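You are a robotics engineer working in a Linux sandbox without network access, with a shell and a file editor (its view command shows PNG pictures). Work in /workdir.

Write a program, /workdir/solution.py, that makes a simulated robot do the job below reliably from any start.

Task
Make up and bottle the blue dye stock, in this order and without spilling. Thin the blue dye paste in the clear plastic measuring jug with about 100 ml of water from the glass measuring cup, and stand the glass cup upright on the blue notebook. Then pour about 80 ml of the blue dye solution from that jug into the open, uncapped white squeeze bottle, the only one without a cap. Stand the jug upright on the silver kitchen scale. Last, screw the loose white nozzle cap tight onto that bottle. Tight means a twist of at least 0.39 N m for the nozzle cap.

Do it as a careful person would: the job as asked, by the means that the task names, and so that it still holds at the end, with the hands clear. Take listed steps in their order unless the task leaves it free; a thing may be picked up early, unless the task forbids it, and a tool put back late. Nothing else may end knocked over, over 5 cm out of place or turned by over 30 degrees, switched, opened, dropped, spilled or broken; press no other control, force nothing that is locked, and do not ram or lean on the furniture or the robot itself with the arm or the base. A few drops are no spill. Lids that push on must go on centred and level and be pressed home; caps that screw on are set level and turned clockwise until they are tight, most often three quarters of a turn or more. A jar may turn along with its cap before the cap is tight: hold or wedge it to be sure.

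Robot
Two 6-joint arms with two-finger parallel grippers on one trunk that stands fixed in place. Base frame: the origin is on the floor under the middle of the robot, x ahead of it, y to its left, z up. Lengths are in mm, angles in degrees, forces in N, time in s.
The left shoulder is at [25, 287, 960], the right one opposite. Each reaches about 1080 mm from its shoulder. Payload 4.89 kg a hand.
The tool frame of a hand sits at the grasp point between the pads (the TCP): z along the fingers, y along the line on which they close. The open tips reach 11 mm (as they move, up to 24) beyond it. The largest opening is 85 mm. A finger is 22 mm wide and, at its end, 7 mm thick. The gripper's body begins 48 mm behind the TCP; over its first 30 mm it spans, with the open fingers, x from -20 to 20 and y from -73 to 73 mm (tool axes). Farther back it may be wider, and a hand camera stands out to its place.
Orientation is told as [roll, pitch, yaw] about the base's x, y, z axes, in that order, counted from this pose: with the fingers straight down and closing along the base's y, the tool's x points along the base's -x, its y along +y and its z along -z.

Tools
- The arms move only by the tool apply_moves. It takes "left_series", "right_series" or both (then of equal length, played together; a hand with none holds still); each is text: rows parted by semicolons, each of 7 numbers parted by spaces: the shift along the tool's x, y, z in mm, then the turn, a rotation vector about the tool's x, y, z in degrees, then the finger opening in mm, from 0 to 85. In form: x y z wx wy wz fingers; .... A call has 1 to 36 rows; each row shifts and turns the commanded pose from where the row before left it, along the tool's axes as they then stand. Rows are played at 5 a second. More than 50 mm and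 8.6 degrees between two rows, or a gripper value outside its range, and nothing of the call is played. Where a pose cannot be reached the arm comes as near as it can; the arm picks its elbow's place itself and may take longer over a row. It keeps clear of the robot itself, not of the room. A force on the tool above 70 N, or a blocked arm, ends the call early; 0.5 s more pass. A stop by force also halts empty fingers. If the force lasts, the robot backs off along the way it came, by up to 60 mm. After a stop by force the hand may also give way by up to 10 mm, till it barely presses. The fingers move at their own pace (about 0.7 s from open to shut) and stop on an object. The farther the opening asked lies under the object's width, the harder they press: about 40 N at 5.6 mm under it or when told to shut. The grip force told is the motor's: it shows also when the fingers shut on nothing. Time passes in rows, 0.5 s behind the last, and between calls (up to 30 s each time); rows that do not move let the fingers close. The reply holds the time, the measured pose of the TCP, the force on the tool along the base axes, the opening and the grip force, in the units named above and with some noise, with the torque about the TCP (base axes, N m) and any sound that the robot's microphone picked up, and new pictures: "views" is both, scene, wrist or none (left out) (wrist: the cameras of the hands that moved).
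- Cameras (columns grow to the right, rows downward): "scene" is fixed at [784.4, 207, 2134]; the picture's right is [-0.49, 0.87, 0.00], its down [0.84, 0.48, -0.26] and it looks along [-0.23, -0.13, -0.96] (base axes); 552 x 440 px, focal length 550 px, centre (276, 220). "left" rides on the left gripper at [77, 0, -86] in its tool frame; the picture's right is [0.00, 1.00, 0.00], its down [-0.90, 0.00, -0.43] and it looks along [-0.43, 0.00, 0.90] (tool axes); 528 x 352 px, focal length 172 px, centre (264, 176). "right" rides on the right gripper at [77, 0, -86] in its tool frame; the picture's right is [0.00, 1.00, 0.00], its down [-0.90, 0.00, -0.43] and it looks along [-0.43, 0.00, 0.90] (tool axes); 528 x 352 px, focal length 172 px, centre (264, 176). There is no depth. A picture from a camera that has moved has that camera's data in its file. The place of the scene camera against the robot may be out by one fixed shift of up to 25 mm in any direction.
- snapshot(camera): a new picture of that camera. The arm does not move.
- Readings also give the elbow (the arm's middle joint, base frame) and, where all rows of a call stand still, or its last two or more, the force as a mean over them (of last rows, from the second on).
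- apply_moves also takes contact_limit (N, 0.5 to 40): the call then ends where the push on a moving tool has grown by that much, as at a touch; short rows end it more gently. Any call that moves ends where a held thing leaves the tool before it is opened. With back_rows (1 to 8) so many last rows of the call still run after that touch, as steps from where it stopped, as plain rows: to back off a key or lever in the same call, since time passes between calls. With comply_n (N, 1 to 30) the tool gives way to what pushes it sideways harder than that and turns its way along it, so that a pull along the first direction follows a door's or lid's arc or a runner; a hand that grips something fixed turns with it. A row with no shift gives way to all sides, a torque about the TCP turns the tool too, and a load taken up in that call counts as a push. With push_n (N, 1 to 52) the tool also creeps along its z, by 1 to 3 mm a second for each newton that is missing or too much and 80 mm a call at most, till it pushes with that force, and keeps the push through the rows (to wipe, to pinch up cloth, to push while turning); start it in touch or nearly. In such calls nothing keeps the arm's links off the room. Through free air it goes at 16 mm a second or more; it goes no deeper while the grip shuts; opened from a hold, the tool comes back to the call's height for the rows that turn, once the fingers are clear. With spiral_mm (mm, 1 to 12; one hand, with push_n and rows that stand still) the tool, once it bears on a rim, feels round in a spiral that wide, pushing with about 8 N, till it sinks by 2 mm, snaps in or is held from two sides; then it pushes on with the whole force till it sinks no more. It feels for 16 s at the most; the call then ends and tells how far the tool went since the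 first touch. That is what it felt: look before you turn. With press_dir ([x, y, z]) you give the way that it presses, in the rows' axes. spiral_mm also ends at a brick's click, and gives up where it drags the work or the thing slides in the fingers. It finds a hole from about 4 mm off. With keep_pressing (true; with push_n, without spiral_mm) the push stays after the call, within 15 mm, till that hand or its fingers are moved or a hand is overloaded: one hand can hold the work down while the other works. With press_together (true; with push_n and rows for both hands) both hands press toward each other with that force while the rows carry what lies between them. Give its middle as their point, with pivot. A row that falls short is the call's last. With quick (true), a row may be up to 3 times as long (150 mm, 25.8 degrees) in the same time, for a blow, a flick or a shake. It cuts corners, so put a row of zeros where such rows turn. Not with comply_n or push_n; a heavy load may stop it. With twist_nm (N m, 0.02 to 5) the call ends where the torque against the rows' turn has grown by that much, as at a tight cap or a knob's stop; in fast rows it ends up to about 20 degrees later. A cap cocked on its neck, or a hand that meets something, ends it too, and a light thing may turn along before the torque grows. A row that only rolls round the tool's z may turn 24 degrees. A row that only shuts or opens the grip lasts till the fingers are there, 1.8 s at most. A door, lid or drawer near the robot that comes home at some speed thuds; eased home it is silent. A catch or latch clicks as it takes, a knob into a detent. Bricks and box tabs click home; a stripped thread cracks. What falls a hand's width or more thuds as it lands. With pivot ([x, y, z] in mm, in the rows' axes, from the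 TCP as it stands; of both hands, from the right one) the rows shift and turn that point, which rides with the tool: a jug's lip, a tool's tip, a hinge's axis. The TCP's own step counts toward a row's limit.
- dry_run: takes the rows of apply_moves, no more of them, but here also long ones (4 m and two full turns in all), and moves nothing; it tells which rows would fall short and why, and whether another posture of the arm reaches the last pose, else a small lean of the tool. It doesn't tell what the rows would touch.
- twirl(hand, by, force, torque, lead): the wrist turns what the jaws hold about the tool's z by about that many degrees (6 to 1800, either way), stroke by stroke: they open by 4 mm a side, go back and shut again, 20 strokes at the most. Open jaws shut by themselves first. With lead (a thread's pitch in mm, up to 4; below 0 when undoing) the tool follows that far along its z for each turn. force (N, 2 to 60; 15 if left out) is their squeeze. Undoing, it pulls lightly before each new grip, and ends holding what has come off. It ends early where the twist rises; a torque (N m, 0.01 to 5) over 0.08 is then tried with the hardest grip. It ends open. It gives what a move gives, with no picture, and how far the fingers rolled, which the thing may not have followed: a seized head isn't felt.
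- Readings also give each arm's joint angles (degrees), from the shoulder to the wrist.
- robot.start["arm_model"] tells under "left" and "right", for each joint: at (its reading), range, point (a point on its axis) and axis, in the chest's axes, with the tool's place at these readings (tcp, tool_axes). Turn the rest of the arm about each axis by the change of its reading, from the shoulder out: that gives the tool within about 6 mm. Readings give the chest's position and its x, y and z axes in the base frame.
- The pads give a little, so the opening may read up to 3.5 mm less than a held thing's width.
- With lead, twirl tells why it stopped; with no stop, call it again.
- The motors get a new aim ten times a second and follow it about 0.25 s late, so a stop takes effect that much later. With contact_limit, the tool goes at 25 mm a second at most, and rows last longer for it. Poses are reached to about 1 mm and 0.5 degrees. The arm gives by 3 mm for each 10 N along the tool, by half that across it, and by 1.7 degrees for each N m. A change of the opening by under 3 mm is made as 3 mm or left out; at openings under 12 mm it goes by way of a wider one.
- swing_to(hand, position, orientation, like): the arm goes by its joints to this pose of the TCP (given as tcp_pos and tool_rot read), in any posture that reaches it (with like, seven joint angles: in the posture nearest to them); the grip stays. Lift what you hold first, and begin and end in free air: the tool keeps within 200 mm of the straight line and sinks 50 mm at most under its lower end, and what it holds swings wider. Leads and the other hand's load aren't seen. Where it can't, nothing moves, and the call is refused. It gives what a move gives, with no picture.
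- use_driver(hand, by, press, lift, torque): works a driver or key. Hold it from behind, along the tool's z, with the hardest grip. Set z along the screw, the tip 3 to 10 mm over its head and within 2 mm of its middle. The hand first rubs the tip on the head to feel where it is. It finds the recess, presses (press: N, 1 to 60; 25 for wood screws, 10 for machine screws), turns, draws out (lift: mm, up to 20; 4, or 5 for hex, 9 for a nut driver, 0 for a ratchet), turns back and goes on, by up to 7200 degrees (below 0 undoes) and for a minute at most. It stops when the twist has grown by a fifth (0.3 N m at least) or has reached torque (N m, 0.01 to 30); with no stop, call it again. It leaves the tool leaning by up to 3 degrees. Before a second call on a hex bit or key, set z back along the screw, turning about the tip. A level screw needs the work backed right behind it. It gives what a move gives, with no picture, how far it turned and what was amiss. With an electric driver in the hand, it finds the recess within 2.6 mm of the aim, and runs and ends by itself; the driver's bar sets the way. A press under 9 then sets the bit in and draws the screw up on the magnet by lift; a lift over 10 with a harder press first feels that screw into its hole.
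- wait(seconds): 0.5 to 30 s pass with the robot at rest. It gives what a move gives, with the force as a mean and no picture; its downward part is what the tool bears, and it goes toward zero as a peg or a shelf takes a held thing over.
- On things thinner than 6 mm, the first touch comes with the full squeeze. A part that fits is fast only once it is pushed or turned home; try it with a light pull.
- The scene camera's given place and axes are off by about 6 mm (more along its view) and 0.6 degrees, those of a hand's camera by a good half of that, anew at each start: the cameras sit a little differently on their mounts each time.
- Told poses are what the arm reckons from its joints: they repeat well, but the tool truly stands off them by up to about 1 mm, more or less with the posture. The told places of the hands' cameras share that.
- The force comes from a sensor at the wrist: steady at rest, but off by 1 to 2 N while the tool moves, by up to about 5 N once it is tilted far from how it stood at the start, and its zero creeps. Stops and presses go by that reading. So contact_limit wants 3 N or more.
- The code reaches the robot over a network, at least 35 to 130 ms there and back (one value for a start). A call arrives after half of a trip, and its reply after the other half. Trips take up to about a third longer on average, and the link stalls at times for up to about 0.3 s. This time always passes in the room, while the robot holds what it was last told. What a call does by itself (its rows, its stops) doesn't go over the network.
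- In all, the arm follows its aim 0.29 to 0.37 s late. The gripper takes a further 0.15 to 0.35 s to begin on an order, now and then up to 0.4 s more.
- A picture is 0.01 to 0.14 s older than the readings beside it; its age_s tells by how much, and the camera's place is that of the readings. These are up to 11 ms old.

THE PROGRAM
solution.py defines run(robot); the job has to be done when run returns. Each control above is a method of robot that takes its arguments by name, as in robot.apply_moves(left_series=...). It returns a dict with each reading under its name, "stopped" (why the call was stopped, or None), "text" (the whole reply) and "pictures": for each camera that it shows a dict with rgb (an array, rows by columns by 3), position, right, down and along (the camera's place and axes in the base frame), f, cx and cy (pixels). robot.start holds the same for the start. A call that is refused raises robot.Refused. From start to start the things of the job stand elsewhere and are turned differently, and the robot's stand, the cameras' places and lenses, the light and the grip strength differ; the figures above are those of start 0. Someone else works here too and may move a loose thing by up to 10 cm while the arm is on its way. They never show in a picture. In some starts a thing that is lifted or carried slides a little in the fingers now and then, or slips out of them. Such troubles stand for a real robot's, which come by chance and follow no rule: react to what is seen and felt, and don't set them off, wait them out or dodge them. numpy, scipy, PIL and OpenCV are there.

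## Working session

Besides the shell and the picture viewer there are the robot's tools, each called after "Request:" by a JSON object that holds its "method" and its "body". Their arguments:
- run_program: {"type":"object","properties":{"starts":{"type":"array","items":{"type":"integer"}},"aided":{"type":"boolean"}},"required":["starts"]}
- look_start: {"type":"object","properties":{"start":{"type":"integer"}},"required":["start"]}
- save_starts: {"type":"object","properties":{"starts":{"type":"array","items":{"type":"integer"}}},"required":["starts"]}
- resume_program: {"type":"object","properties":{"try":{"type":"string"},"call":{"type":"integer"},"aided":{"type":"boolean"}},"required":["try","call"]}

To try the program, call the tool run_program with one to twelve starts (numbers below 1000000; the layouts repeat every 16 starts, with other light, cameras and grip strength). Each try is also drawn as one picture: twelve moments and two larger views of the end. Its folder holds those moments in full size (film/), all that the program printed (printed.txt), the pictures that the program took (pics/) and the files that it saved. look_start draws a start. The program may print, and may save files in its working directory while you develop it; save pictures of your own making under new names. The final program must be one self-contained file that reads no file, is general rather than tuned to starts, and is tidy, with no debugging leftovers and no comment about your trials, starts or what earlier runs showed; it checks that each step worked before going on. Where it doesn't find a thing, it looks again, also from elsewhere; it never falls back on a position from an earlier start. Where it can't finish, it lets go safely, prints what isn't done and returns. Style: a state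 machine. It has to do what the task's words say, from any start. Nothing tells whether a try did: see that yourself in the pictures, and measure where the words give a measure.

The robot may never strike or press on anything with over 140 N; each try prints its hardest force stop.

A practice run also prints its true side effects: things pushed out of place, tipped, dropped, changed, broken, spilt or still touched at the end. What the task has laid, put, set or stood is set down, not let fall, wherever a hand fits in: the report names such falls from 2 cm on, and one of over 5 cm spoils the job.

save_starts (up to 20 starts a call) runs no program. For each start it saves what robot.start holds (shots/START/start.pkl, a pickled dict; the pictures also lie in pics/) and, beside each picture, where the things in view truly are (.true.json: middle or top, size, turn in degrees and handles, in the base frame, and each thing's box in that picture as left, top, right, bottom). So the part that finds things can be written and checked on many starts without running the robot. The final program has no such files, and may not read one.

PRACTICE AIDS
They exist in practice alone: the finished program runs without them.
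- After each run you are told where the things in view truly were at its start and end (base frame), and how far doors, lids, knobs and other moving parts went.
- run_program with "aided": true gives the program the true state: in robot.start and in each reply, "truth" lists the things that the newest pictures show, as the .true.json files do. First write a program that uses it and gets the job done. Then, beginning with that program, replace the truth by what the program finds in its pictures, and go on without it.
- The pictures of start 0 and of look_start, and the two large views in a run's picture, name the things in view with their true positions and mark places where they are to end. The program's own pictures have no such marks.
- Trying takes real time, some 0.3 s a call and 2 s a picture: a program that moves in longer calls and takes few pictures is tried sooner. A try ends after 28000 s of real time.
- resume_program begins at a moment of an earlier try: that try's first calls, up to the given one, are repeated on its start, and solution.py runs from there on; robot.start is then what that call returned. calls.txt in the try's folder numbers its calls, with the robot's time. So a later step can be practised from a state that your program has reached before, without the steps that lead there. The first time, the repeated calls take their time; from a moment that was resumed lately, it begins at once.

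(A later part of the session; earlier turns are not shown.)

```bash
cd /workdir && ls -la . src dev && cat src/a_core.py
```

```text
.:
total 44
drwxr-xr-x  8 agent agent 4096 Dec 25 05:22 .
drwxr-xr-x 22 root  root  4096 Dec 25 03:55 ..
drwxr-xr-x  2 agent agent 4096 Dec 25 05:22 dev
drwxr-xr-x  2 agent agent 4096 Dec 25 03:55 pics
drwxr-xr-x  9 agent agent 4096 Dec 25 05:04 runs
drwxr-xr-x 18 agent agent 4096 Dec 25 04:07 shots
-rw-r--r--  1 agent agent 8840 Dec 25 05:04 solution.py
drwxr-xr-x  2 agent agent 4096 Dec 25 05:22 src
drwxr-xr-x  3 agent agent 4096 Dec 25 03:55 start0

dev:
total 13340
drwxr-xr-x 2 agent agent    4096 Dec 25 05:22 .
drwxr-xr-x 8 agent agent    4096 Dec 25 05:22 ..
-rw-r--r-- 1 agent agent  868221 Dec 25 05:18 a.png
-rw-r--r-- 1 agent agent   39228 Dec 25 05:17 b.png
-rw-r--r-- 1 agent agent    3138 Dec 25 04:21 ba.py
-rw-r--r-- 1 agent agent    5132 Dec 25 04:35 base.py
-rw-r--r-- 1 agent agent     637 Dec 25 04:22 cal.pkl
-rw-r--r-- 1 agent agent    2358 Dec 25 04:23 fing.py
-rw-r--r-- 1 agent agent    2572 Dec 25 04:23 fing2.py
-rw-r--r-- 1 agent agent     216 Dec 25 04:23 fm.npy
-rw-r--r-- 1 agent agent    1301 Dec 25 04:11 kin.py
-rw-r--r-- 1 agent agent 3324410 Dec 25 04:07 m0.png
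-rw-r--r-- 1 agent agent 2927410 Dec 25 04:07 m1.png
-rw-r--r-- 1 agent agent 3161210 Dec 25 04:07 m2.png
-rw-r--r-- 1 agent agent 3254499 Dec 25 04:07 m3.png
-rw-r--r-- 1 agent agent     952 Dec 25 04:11 mont.py
-rw-r--r-- 1 agent agent    1752 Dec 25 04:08 p1.py
-rw-r--r-- 1 agent agent    1259 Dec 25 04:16 p2.py
-rw-r--r-- 1 agent agent    3153 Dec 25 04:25 p3.py
-rw-r--r-- 1 agent agent    2762 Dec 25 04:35 p4.py
-rw-r--r-- 1 agent agent    3708 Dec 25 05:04 p5.py
-rw-r--r-- 1 agent agent     860 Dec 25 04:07 show.py
-rw-r--r-- 1 agent agent    1425 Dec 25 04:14 u.py

src:
total 28
drwxr-xr-x 2 agent agent  4096 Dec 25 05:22 .
drwxr-xr-x 8 agent agent  4096 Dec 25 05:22 ..
-rw-r--r-- 1 agent agent 19893 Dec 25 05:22 a_core.py
"""Thin the blue dye paste, bottle 80 ml of it and cap the bottle.

Lengths are in mm, angles in degrees, volumes in ml.  A pose is a 4 x 4 matrix in the base frame.
The frame of a vessel lies in the middle of its bottom, with z up its axis and x toward its spout.
"""
import itertools
import math
from collections import Counter, namedtuple

import cv2
import numpy as np
from numpy.linalg import inv, norm
from scipy import ndimage
from scipy.optimize import least_squares
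from scipy.spatial.transform import Rotation

COUNTER = 900.0         # height of the work top
CLUTTER = 62.0          # low things that are not looked for stay under this height
WATER_ML = 100.0
DYE_ML = 80.0
CAP_TORQUE = 0.55       # N m, with a margin over the 0.39 that counts as tight
HANDS = ("left", "right")


class Trouble(Exception):
    """A step did not work out."""


class Dropped(Trouble):
    """The thing in the hand has left it."""


# ---------------------------------------------------------------- geometry

def vec(*values):
    return np.array(values, float)


def heading(angle):
    return vec(math.cos(math.radians(angle)), math.sin(math.radians(angle)), 0)


def pose_of(position=(0, 0, 0), rotation=np.eye(3)):
    pose = np.eye(4)
    pose[:3, :3], pose[:3, 3] = rotation, position
    return pose


def shift(x, y, z):
    return pose_of((x, y, z))


def turn(axis, angle):
    return pose_of(rotation=Rotation.from_euler(axis, angle, degrees=True).as_matrix())


def nudge(step):
    """The pose for a shift (first three numbers) and a rotation vector (last three)."""
    return pose_of(step[:3], Rotation.from_rotvec(step[3:6], degrees=True).as_matrix())


def step_between(a, b):
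    """The shift and rotation vector that lead from pose a to pose b, in the axes of a."""
    delta = inv(a) @ b
    return np.r_[delta[:3, 3], Rotation.from_matrix(delta[:3, :3]).as_rotvec(degrees=True)]


def standing(x, y, yaw=0.0, z=COUNTER):
    return shift(x, y, z) @ turn("z", yaw)


def raised(pose, by):
    return shift(0, 0, by) @ pose


def place(pose, points):
    return np.asarray(points, float) @ pose[:3, :3].T + pose[:3, 3]


def yaw_of(pose):
    return math.degrees(math.atan2(pose[1, 0], pose[0, 0]))


def tilt_of(pose):
    return math.degrees(math.acos(min(1.0, pose[2, 2])))


def wrap(angle):
    return (angle + 180.0) % 360.0 - 180.0


def apart(a, b):
    """Level distance between two poses."""
    return norm(a[:2, 3] - b[:2, 3])


def ring(radius, z, angles):
    a = np.radians(angles)
    return np.column_stack(np.broadcast_arrays(radius * np.cos(a), radius * np.sin(a), z))


def blend(a, b, fractions, long_way=False):
    """Poses on the straight line from a to b.  The turn about the vertical is kept apart from the
    rest of the rotation, so that a thing that is upright at both ends stays upright in between."""
    t = np.asarray(fractions, float)[:, None]
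    quat = Rotation.from_matrix(b[:3, :3] @ a[:3, :3].T).as_quat()
    twist = wrap(2 * math.degrees(math.atan2(quat[2], quat[3])))
    if long_way:
        twist -= math.copysign(360.0, twist)
    swing = Rotation.from_matrix((turn("z", -twist) @ b)[:3, :3] @ a[:3, :3].T).as_rotvec()
    spin = Rotation.from_rotvec(t * vec(0, 0, twist), degrees=True) * Rotation.from_rotvec(t * swing)
    poses = np.tile(np.eye(4), (len(t), 1, 1))
    poses[:, :3, :3] = spin.as_matrix() @ a[:3, :3]
    poses[:, :3, 3] = a[:3, 3] + t * (b[:3, 3] - a[:3, 3])
    return poses


def line(a, b, long_way=False):
    """A path of closely spaced poses from a to b."""
    step = step_between(a, b)
    angle = 360.0 - norm(step[3:]) if long_way else norm(step[3:])
    count = 2 + int(max(norm(step[:3]) / 12, angle / 5))
    return blend(a, b, np.linspace(0, 1, count), long_way)


DOWN = turn("y", 180)   # fingers straight down, closing along y


# ---------------------------------------------------------------- the arms

SHOULDER = vec(60, 420, 960)    # on the first joint's axis of the left arm; the right one is its mirror image
UPPER_ARM, FOREARM, WRIST_OFFSET, WRIST_LINK, TOOL_LENGTH = 425.0, 392.0, 134.0, 100.0, 242.0
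JOINT_RANGE = np.array([[-100, 100], [-60, 105], [9, 158], [-60, 267], [14, 166], [-171, 171]], float)
UP = vec(0, 0, 1)


def posture(hand, poses):
    """Joint angles (NaN where out of reach) and centres of spheres along the arm, for tool poses."""
    side = vec(1, 1 if hand == "left" else -1, 1)
    x, z, tcp = (poses[:, :3, k] * side for k in (0, 2, 3))
    wrist = tcp - TOOL_LENGTH * z - SHOULDER
    with np.errstate(invalid="ignore"):
        pan = np.arctan2(wrist[:, 1], wrist[:, 0]) + np.arcsin(WRIST_OFFSET / np.hypot(*wrist[:, :2].T))
        out = np.column_stack([np.cos(pan), np.sin(pan), 0 * pan])
        across = np.cross(UP, out)
        pitch = np.arctan2(-(z * out).sum(1), -z[:, 2])
        link = np.cos(pitch)[:, None] * out - np.sin(pitch)[:, None] * UP
        end = wrist + WRIST_OFFSET * across - WRIST_LINK * link
        reach, height = (end * out).sum(1), end[:, 2]
        bend = np.arccos((reach ** 2 + height ** 2 - UPPER_ARM ** 2 - FOREARM ** 2) / (2 * UPPER_ARM * FOREARM))
        lift = np.arctan2(reach, height) - np.arctan2(FOREARM * np.sin(bend), UPPER_ARM + FOREARM * np.cos(bend))
        joints = np.degrees(np.column_stack([
            -pan, lift, bend, lift + bend - pitch, np.arccos(-(z * across).sum(1)),
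            np.arctan2((x * np.cross(z, link)).sum(1), -(x * link).sum(1))]))
    elbow = UPPER_ARM * (np.sin(lift)[:, None] * out + np.cos(lift)[:, None] * UP)
    centres = [elbow + t * (end - elbow) for t in np.linspace(0, 1, 7)]
    centres += [end - d * across for d in (70, 140)] + [wrist - 50 * link]
    centres += [t * elbow - 138 * across for t in (0.5, 0.75, 1.0)]
    return joints, (np.stack(centres, 1) + SHOULDER) * side


ARM_RADII = vec(70, 55, 50, 50, 50, 50, 55, 52, 55, 50, 65, 65, 75)


def slack(joints):
    """Per pose, how many degrees the tightest joint is from its limit; negative where out of reach."""
    room = np.minimum(joints - JOINT_RANGE[:, 0], JOINT_RANGE[:, 1] - joints).min(1)
    return np.nan_to_num(room, nan=-99.0)


def fingertip(opening):
    """How far the fingertips reach beyond the TCP."""
    return 24.0 - 13.0 * (opening / 85.0) ** 2.4


def hand_spheres(opening):
    """The gripper with its camera as spheres (x, y, z, radius) in the tool frame."""
    tip, half, share = fingertip(opening), opening / 2, opening / 85.0
    knuckle, crank = vec(half + 21, tip - 53), vec(50 + 7 * share, -65 - 22 * share)
    spheres = [(80, 0, -98, 28), (52, 0, -118, 18), (0, 0, -105, 39), (0, 0, -135, 40), (0, 0, -170, 44),
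               (0, 0, -205, 46), (0, 0, -245, 54)]
    for x, y in itertools.product((-1, 1), repeat=2):
        spheres += [(4 * x, y * (half + 7), tip - back, 8) for back in (8, 20, 32)]
        spheres += [(8 * x, y * r, z, 13) for r, z in (knuckle, (knuckle + crank) / 2, crank)]
        spheres += [(8 * x, 18 * y, -70, 24)]
    return np.array(spheres, float)


# ---------------------------------------------------------------- the things

Vessel = namedtuple("Vessel", "name height rim foot lip handle")
CUP = Vessel("glass cup", 86.0, 39.5, 32.0, 46.0, 66.0)     # radii of rim and foot, reach of spout and handle
JUG = Vessel("jug", 112.0, 55.5, 40.0, 66.0, 91.0)
BOTTLE_RADIUS, BOTTLE_SHOULDER, BOTTLE_HEIGHT, NECK_RADIUS = 25.5, 140.0, 161.0, 17.0
CAPPED_HEIGHT = 188.0
CAP_RADIUS, CAP_SKIRT, CAP_HEIGHT = 19.0, 12.0, 34.0
NOTEBOOK_SIZE, NOTEBOOK_HEIGHT = (148.0, 210.0), 13.0
SCALE_SIZE, SCALE_HEIGHT = (220.0, 170.0), 18.0


def vessel_spheres(vessel):
    """The wall, spout and handle of a vessel as small spheres in its own frame."""
    size, parts = 6.0, []
    for t in np.linspace(0, 1, 7):
        radius = vessel.foot + t * (vessel.rim - vessel.foot) - size + 1
        z = size - 1 + t * (vessel.height - 2 * size + 2)
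        parts.append(ring(radius, z, np.arange(0, 360, 20)))
        parts.append([(radius + t * (vessel.lip - vessel.rim - 2), 0, z), (size - vessel.handle, 0, max(z, 30))])
    centres = np.vstack(parts)
    return np.column_stack([centres, np.full(len(centres), size)])


CAP_SPHERES = np.array([(*p, 7.0) for p in ring(CAP_RADIUS - 6, 6, np.arange(0, 360, 45))])


def post(centre, radius, top):
    """An upright cylinder that stands on the counter: x, y, radius, height of its top."""
    return centre[0], centre[1], radius, top


def vessel_posts(vessel, pose):
    top = pose[2, 3] + vessel.height
    handle, spout = place(pose, [(15 - vessel.handle, 0, 0), (vessel.lip - 14, 0, 0)])
    return [post(pose[:3, 3], vessel.rim, top), post(handle, 17, top), post(spout, 15, top)]


def bottle_posts(pose, height=BOTTLE_HEIGHT):
    return [post(pose[:3, 3], BOTTLE_RADIUS, COUNTER + BOTTLE_SHOULDER + 3),
            post(pose[:3, 3], CAP_RADIUS, COUNTER + height)]


def gap_to_posts(centres, radii, posts):
    """Per pose, the least distance of spheres (centres: poses x spheres x 3) from posts."""
    gap = np.full(len(centres), 500.0)
    for x, y, radius, top in posts:
        level, above = np.hypot(centres[..., 0] - x, centres[..., 1] - y) - radius, centres[..., 2] - top
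        outside = np.hypot(np.maximum(level, 0), np.maximum(above, 0))
        gap = np.minimum(gap, (outside + np.minimum(np.maximum(level, above), 0) - radii).min(1))
    return gap


def gap_to_spheres(centres, radii, others):
    """Per pose, the least distance of spheres from other spheres (rows of x, y, z, radius)."""
    flat = centres.reshape(-1, 3)
    square = (flat ** 2).sum(1)[:, None] - 2 * flat @ others[:, :3].T + (others[:, :3] ** 2).sum(1)
    nearest = (np.sqrt(np.maximum(square, 0)) - others[:, 3]).min(1)
    return (nearest.reshape(centres.shape[:2]) - radii).min(1)


# ---------------------------------------------------------------- moving

BRISK, CARRY, GENTLE = (45.0, 8.0), (18.0, 4.5), (8.0, 2.5)     # mm and degrees a row
Load = namedtuple("Load", "name spheres grasp width")           # grasp: the tool's pose in the thing's frame


class Arm:
    """One arm: its readings, what it holds, and motion that keeps clear of the known things."""

    def __init__(self, cell, hand):
        self.cell, self.hand = cell, hand
        self.order = 85.0       # the opening asked of the fingers
        self.load = None

    def reading(self, name):
        return np.array(self.cell.readings[f"{self.hand}_{name}"], float)

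    @property
    def pose(self):
        rotation = Rotation.from_euler("xyz", self.reading("tool_rot"), degrees=True).as_matrix()
        return pose_of(self.reading("tcp_pos"), rotation) @ DOWN

    @property
    def opening(self):
        return float(np.clip(self.reading("grip_width"), 0, 85))

    @property
    def joints(self):
        return np.delete(self.reading("joint angles"), 2)

    @property
    def other(self):
        return next(arm for arm in self.cell.arms.values() if arm is not self)

    @property
    def held_pose(self):
        return self.pose @ inv(self.load.grasp)

    def body(self, poses, opening=None, with_load=True):
        """Joint angles, and centres and radii of the spheres of hand, load and arm, at tool poses."""
        spheres = hand_spheres(self.opening if opening is None else opening)
        if self.load and with_load:
            load = np.column_stack([place(inv(self.load.grasp), self.load.spheres[:, :3]), self.load.spheres[:, 3]])
            spheres = np.vstack([spheres, load])
        joints, links = posture(self.hand, poses)
        centres = spheres[:, :3] @ poses[:, :3, :3].transpose(0, 2, 1) + poses[:, None, :3, 3]
        return joints, np.concatenate([centres, np.nan_to_num(links, nan=5000.0)], 1), np.r_[spheres[:, 3], ARM_RADII]

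    def spheres(self, poses=None):
        """The room that the arm takes up now, or along some poses, as rows of x, y, z, radius."""
        _, centres, radii = self.body(self.pose[None] if poses is None else poses)
        return np.column_stack([centres.reshape(-1, 3), np.tile(radii, len(centres))])

    def gaps(self, poses, opening=None, ignore=(), floor=COUNTER + CLUTTER, avoid=None):
        """Per pose, the clearance from things, from the other arm (or avoid) and from a floor level."""
        _, centres, radii = self.body(poses, opening)
        gap = gap_to_posts(centres, radii, self.cell.obstacles(ignore))
        gap = np.minimum(gap, (centres[..., 2] - radii).min(1) - floor + 20)
        return np.minimum(gap, gap_to_spheres(centres, radii, self.other.spheres() if avoid is None else avoid))

    def reaches(self, poses, spare=0.0):
        """Whether the arm can go through these poses in one posture."""
        joints = posture(self.hand, poses)[0]
        return slack(joints).min() > spare and (np.abs(np.diff(joints, axis=0)) < 90).all()

    def play(self, rows, **options):
        """Play rows of shifts and turns; returns why the call was stopped, or None."""
        series = "; ".join(" ".join(f"{v:.3f}" for v in (*row, self.order)) for row in rows)
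        stopped = self.cell.call("apply_moves", **{f"{self.hand}_series": series}, **options)["stopped"]
        if self.load and self.opening < self.load.width - 6:
            name, self.load = self.load.name, None
            raise Dropped(f"the {name} slipped out of the {self.hand} hand")
        return stopped

    def follow(self, path, speed=BRISK, touch=None):
        """Go along a path with a soft start and stop.  With touch (N) the move may end at a contact,
        and the result tells whether it did."""
        path = np.concatenate([self.pose[None], path])
        turns = Rotation.from_matrix(path[:-1, :3, :3].transpose(0, 2, 1) @ path[1:, :3, :3]).magnitude()
        lengths = np.maximum(norm(np.diff(path[:, :3, 3], axis=0), axis=1) / speed[0], np.degrees(turns) / speed[1])
        along = np.r_[0, np.cumsum(lengths + 1e-6)]
        ends = np.linspace(0, along[-1], 1 + math.ceil(along[-1] / 32))
        for begin, end in zip(ends, ends[1:]):
            count = math.ceil(end - begin) + (3 if end - begin > 1 else 1)
            ramp = np.minimum(1, (np.minimum(np.arange(count), np.arange(count)[::-1]) + 1) / 3)
            index = np.interp(begin + (end - begin) * np.cumsum(ramp) / ramp.sum(), along, np.arange(len(path)))
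            whole = np.minimum(index.astype(int), len(path) - 2)
            poses = [self.pose] + [blend(path[i], path[i + 1], [t])[0] for i, t in zip(whole, index - whole)]
            rows = np.array([step_between(a, b) for a, b in zip(poses, poses[1:])])
            rows /= np.maximum(1, np.maximum(norm(rows[:, :3], axis=1) / 49.5, norm(rows[:, 3:], axis=1) / 8.5))[:, None]
            stopped = self.play(rows, **({"contact_limit": touch} if touch else {}))
            if stopped and touch:
                return True
            if stopped:
                raise Trouble(f"the {self.hand} arm was stopped: {stopped}")
            if norm(self.pose[:3, 3] - poses[-1][:3, 3]) > 20:
                raise Trouble(f"the {self.hand} arm fell short of its path")
        return False

    def move(self, goal, speed=BRISK, touch=None):
        return self.follow(line(self.pose, goal)[1:], speed, touch)

    def settle(self, goal, tolerance=0.6):
        """Take out what is left of the distance to a goal."""
        for _ in range(2):
            step = step_between(self.pose, goal)
            if norm(step[:3]) < tolerance and norm(step[3:]) < tolerance / 2:
                break
            self.move(goal, GENTLE)

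    def grip(self, opening):
        self.order = opening
        self.play(np.zeros((3, 6)))

    def routes(self, start, goal):
        """Ways from start to goal as lists of corner poses, the shortest first."""
        a, b = start[:3, 3], goal[:3, 3]
        top, middle = max(a[2], b[2]), (a + b) / 2
        sides = [vec(0, 0, 0)] + [r * heading(angle) for r in (70, 140, 220) for angle in range(0, 360, 45)]
        options = []
        for rise, side, steep in itertools.product((0, 25, 55, 90, 135, 190), sides, (0.0, 0.5, 1.0)):
            level = top + rise
            points = [a, a + UP * steep * (level - a[2]), vec(*(middle + side)[:2], level),
                      b + UP * steep * (level - b[2]), b]
            options.append((norm(np.diff(points, axis=0), axis=1).sum(), points))
        options.sort(key=lambda option: option[0])
        for shares in ((0.5,), (0.0, 1.0)):
            for _, points in options:
                yield from ((points, share) for share in shares)

    def plan(self, goal, start=None, margin=18.0, **clearance):
        """A path to a goal that the arm can follow with room to spare, or None.  Near its ends it
        may be as close to things as the ends themselves are."""
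        start = self.pose if start is None else start
        ends = np.array([start, goal])
        joints, end_gaps = posture(self.hand, ends)[0], self.gaps(ends, **clearance)
        if slack(joints)[1] <= 0 or end_gaps[1] < 0:
            return None
        spare = min(0.0, slack(joints)[0] - 1.5)
        rolls = [np.nanmax(np.abs(np.diff(np.r_[joints[0, 5], self.rolls(start, goal, way), joints[1, 5]])), initial=0)
                 for way in (False, True)]
        long_way = rolls[0] > 150 and rolls[1] < rolls[0]
        best, best_lack = None, 0.6 * margin
        for points, share in self.routes(start, goal):
            corners = blend(start, goal, [0, 0, share, 1, 1], long_way)
            corners[:, :3, 3] = points
            if slack(posture(self.hand, corners)[0]).min() <= spare:
                continue
            path = self.join(start, goal, corners, share, long_way)
            if not self.reaches(path, spare):
                continue
            distance = norm(path[:, None, :3, 3] - ends[:, :3, 3], axis=2)
            wanted = np.minimum(margin, (end_gaps - 1.5 + 0.15 * distance).min(1))
            lack = ((wanted - self.gaps(path, **clearance)) * margin / np.maximum(wanted, 4)).max()
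            if lack <= 0:
                return path
            if lack < best_lack:
                best, best_lack = path, lack
        return best

    def rolls(self, start, goal, long_way):
        """The last joint's angles while the tool turns from start to goal, near the shoulder."""
        poses = blend(start, goal, np.linspace(0, 1, 24), long_way)
        for _ in range(6):
            joints = posture(self.hand, poses)[0]
            poses[np.isnan(joints).any(1), 0, 3] -= 50
        return joints[:, 5]

    @staticmethod
    def join(start, goal, corners, share, long_way):
        """The path through corner points; share of the turn is done at the middle one."""
        points, shares = corners[:, :3, 3], vec(0, 0, share, 1, 1)
        angle = norm(step_between(start, goal)[3:])
        angle = 360 - angle if long_way else angle
        counts = np.maximum(norm(np.diff(points, axis=0), axis=1) / 12, np.diff(shares) * angle / 5)
        index = np.concatenate([[0]] + [k + np.linspace(0, 1, math.ceil(n) + 1)[1:] for k, n in enumerate(counts)])
        path = blend(start, goal, np.interp(index, range(5), shares), long_way)
        path[:, :3, 3] = np.column_stack([np.interp(index, range(5), points[:, k]) for k in range(3)])
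        return path

    def travel(self, goals, **clearance):
        """Go to the first of some goals to which a clear way is found; returns its index."""
        for index, goal in enumerate(goals):
            path = self.plan(goal, **clearance)
            if path is not None:
                self.follow(path[1:], CARRY if self.load else BRISK)
                return index
        raise Trouble(f"no clear way for the {self.hand} arm")

    def park(self):
        """Withdraw the hand to the robot's side of the counter."""
        side = 1 if self.hand == "left" else -1
        self.travel([standing(x, side * y, z=z) @ DOWN for x, y, z in ((360, 400, 1200), (400, 300, 1260))])
```

```bash
cd /workdir && cat dev/u.py dev/fing2.py dev/mont.py
```

```text
import pickle, numpy as np, cv2, json, glob, os
np.set_printoptions(precision=2,suppress=True,linewidth=170)
def V(*a): return np.array(a,float)
def load(f):
    d=pickle.load(open(f,'rb')); return list(d['pictures'].values())[0] if 'pictures' in d else d
def proj(p,X):
    d=np.asarray(X,float)-p['position']; z=d@p['along']
    return np.stack([p['cx']+p['f']*(d@p['right'])/z-0.5,p['cy']+p['f']*(d@p['down'])/z-0.5],-1)
def plane(p,o,ex,ey,xr,yr,res=0.25,grid=10):
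    xs=np.arange(xr[0],xr[1],res); ys=np.arange(yr[1],yr[0],-res)
    X=V(*o)+xs[None,:,None]*V(*ex)+ys[:,None,None]*V(*ey)
    uv=proj(p,X).astype(np.float32)
    im=cv2.remap(np.ascontiguousarray(p['rgb'][:,:,::-1]),uv[...,0],uv[...,1],cv2.INTER_CUBIC)
    if grid:
        for x in range(int(np.ceil(xr[0]/grid))*grid,xr[1],grid):
            for y in range(int(np.ceil(yr[0]/grid))*grid,yr[1],grid):
                c=(int((x-xr[0])/res),int((yr[1]-y)/res)); cv2.circle(im,c,2 if x%50==0 and y%50==0 else 1,(0,0,255) if x==0 or y==0 else (0,255,255),-1)
    return im
def hd(a): return V(np.cos(np.radians(a)),np.sin(np.radians(a)),0)
def tile(ims,cols,out):
    H=max(i.shape[0] for i in ims);W=max(i.shape[1] for i in ims)
    ims=[cv2.copyMakeBorder(i,0,H-i.shape[0],0,W-i.shape[1],0) for i in ims]
    while len(ims)%cols: ims.append(np.zeros_like(ims[0]))
    cv2.imwrite(out,np.vstack([np.hstack(ims[i:i+cols]) for i in range(0,len(ims),cols)]))
import sys; sys.path.insert(0,'dev')
from fing import *
a=np.radians(25.47)
NOM=dict(position=V(77,0,-86),right=V(0,1,0),down=V(-np.cos(a),0,-np.sin(a)),along=V(-np.sin(a),0,np.cos(a)),f=172.2,cx=264.,cy=176.)
def gray(rgb): return gaussian_filter(np.sqrt(rgb.astype(float).mean(2)),0.5)
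def fit(rgbs,m,x0=None,ret=False):
    X,T,D,I=edges(m); G=[gray(r) for r in rgbs]; g=np.mean(G,0)
    if x0 is None:
        best=-1e9
        for dx in np.arange(-10,10.1,1.):
          for dy in np.arange(-10,10.1,1.):
            for dz in np.arange(-10,10.1,2.):
                c=dict(NOM); c['position']=NOM['position']+dx*NOM['right']+dy*NOM['down']+dz*NOM['along']
                if best==-1e9: _,n=normals(NOM,X,T,D)
                uv=proj(c,X); A=(uv+1.5*n).round().astype(int);B=(uv-1.5*n).round().astype(int)
                sc=np.clip(g[A[:,1].clip(0,351),A[:,0]]-g[B[:,1].clip(0,351),B[:,0]],-1,4).sum()
                if sc>best: best=sc;x=V(dx,dy,dz,0,0,0)
    else: x=x0
    for r in (3,2,1.5):
        uv,n=normals(corrected(NOM,x),X,T,D); e,w=find(g,uv,n,r); w=np.clip(w/np.median(w),0,1)
        f=lambda x: np.r_[((proj(corrected(NOM,x),X)-e)*n).sum(1)*w/0.4,x[:3]/4,x[3:]/0.25]
        x=least_squares(f,x,loss='soft_l1').x
    return (x,e,n,w,f(x)[:-6]*.4) if ret else x
if __name__=='__main__':
    cal=pickle.load(open('dev/cal.pkl','rb'))
    m=V(11,-11,42.6,49.5,11,-26,14,-48,8,15.5,2)
    R={k:[load(f)['rgb'] for f in sorted(glob.glob(f'runs/003_start{k[0]}/{k[1]}_*.pkl'))] for k in cal}
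    xs={k:fit(R[k],m) for k in cal}
    for it in range(3):
        O={k:fit(R[k],m,xs[k],True) for k in cal}; K=list(cal)
        free=[0,1,2,4,6,7,8,10]
        def mm(v): q=m.copy(); q[free]=v[:len(free)]; return q
        def F(v):
            X=edges(mm(v))[0]; out=[(v[:3]-(11,-11,42.6))/0.3]
            for i,k in enumerate(K):
                x=v[len(free)+6*i:][:6]; _,e,n,w,_=O[k]
                out+=[((proj(corrected(NOM,x),X)-e)*n).sum(1)*w/0.4,(x-cal[k])/V(.2,.4,1.0,.06,.04,.1)]
            return np.concatenate(out)
        v=least_squares(F,np.r_[m[free],np.concatenate([xs[k] for k in K])],loss='soft_l1').x; m=mm(v)
        xs={k:v[len(free)+6*i:][:6] for i,k in enumerate(K)}
    print(m)
    for k in cal:
        x,e,n,w,res=fit(R[k],m,None,True); print(k,'BA',cal[k],'sil',x,'rms',res.std().round(2))
        for P in (V(0,0,0),V(0,0,100),V(0,0,250)):
            print('    err at',P[2],(proj(corrected(NOM,x),P)-proj(corrected(NOM,cal[k]),P))*np.linalg.norm(P-NOM['position'])/172,end='')
        print()
    np.save('dev/fm.npy',m)
import sys, pickle, numpy as np, cv2, glob
# usage: mont.py out cols scale crop(x0,y0,x1,y1 or -) files...
out, cols, sc, crop = sys.argv[1], int(sys.argv[2]), float(sys.argv[3]), sys.argv[4]
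ims=[]
for f in sys.argv[5:]:
    if f.endswith('.pkl'):
        d=pickle.load(open(f,'rb')); p=d['pictures'] if 'pictures' in d else {'a':d}
        im=list(p.values())[0]['rgb'][:,:,::-1]
    else: im=cv2.imread(f)
    if crop!='-':
        x0,y0,x1,y1=map(int,crop.split(',')); im=im[y0:y1,x0:x1]
    im=cv2.resize(im,None,fx=sc,fy=sc,interpolation=cv2.INTER_CUBIC if sc>=1 else cv2.INTER_AREA)
    cv2.putText(im,f.split('/')[-1][:-4],(3,14),0,0.5,(0,255,255),1); ims.append(im)
H=max(i.shape[0] for i in ims);W=max(i.shape[1] for i in ims)
ims=[cv2.copyMakeBorder(i,0,H-i.shape[0],0,W-i.shape[1],0) for i in ims]
while len(ims)%cols: ims.append(np.zeros_like(ims[0]))
cv2.imwrite(out,np.vstack([np.hstack(ims[i:i+cols]) for i in range(0,len(ims),cols)]))
```

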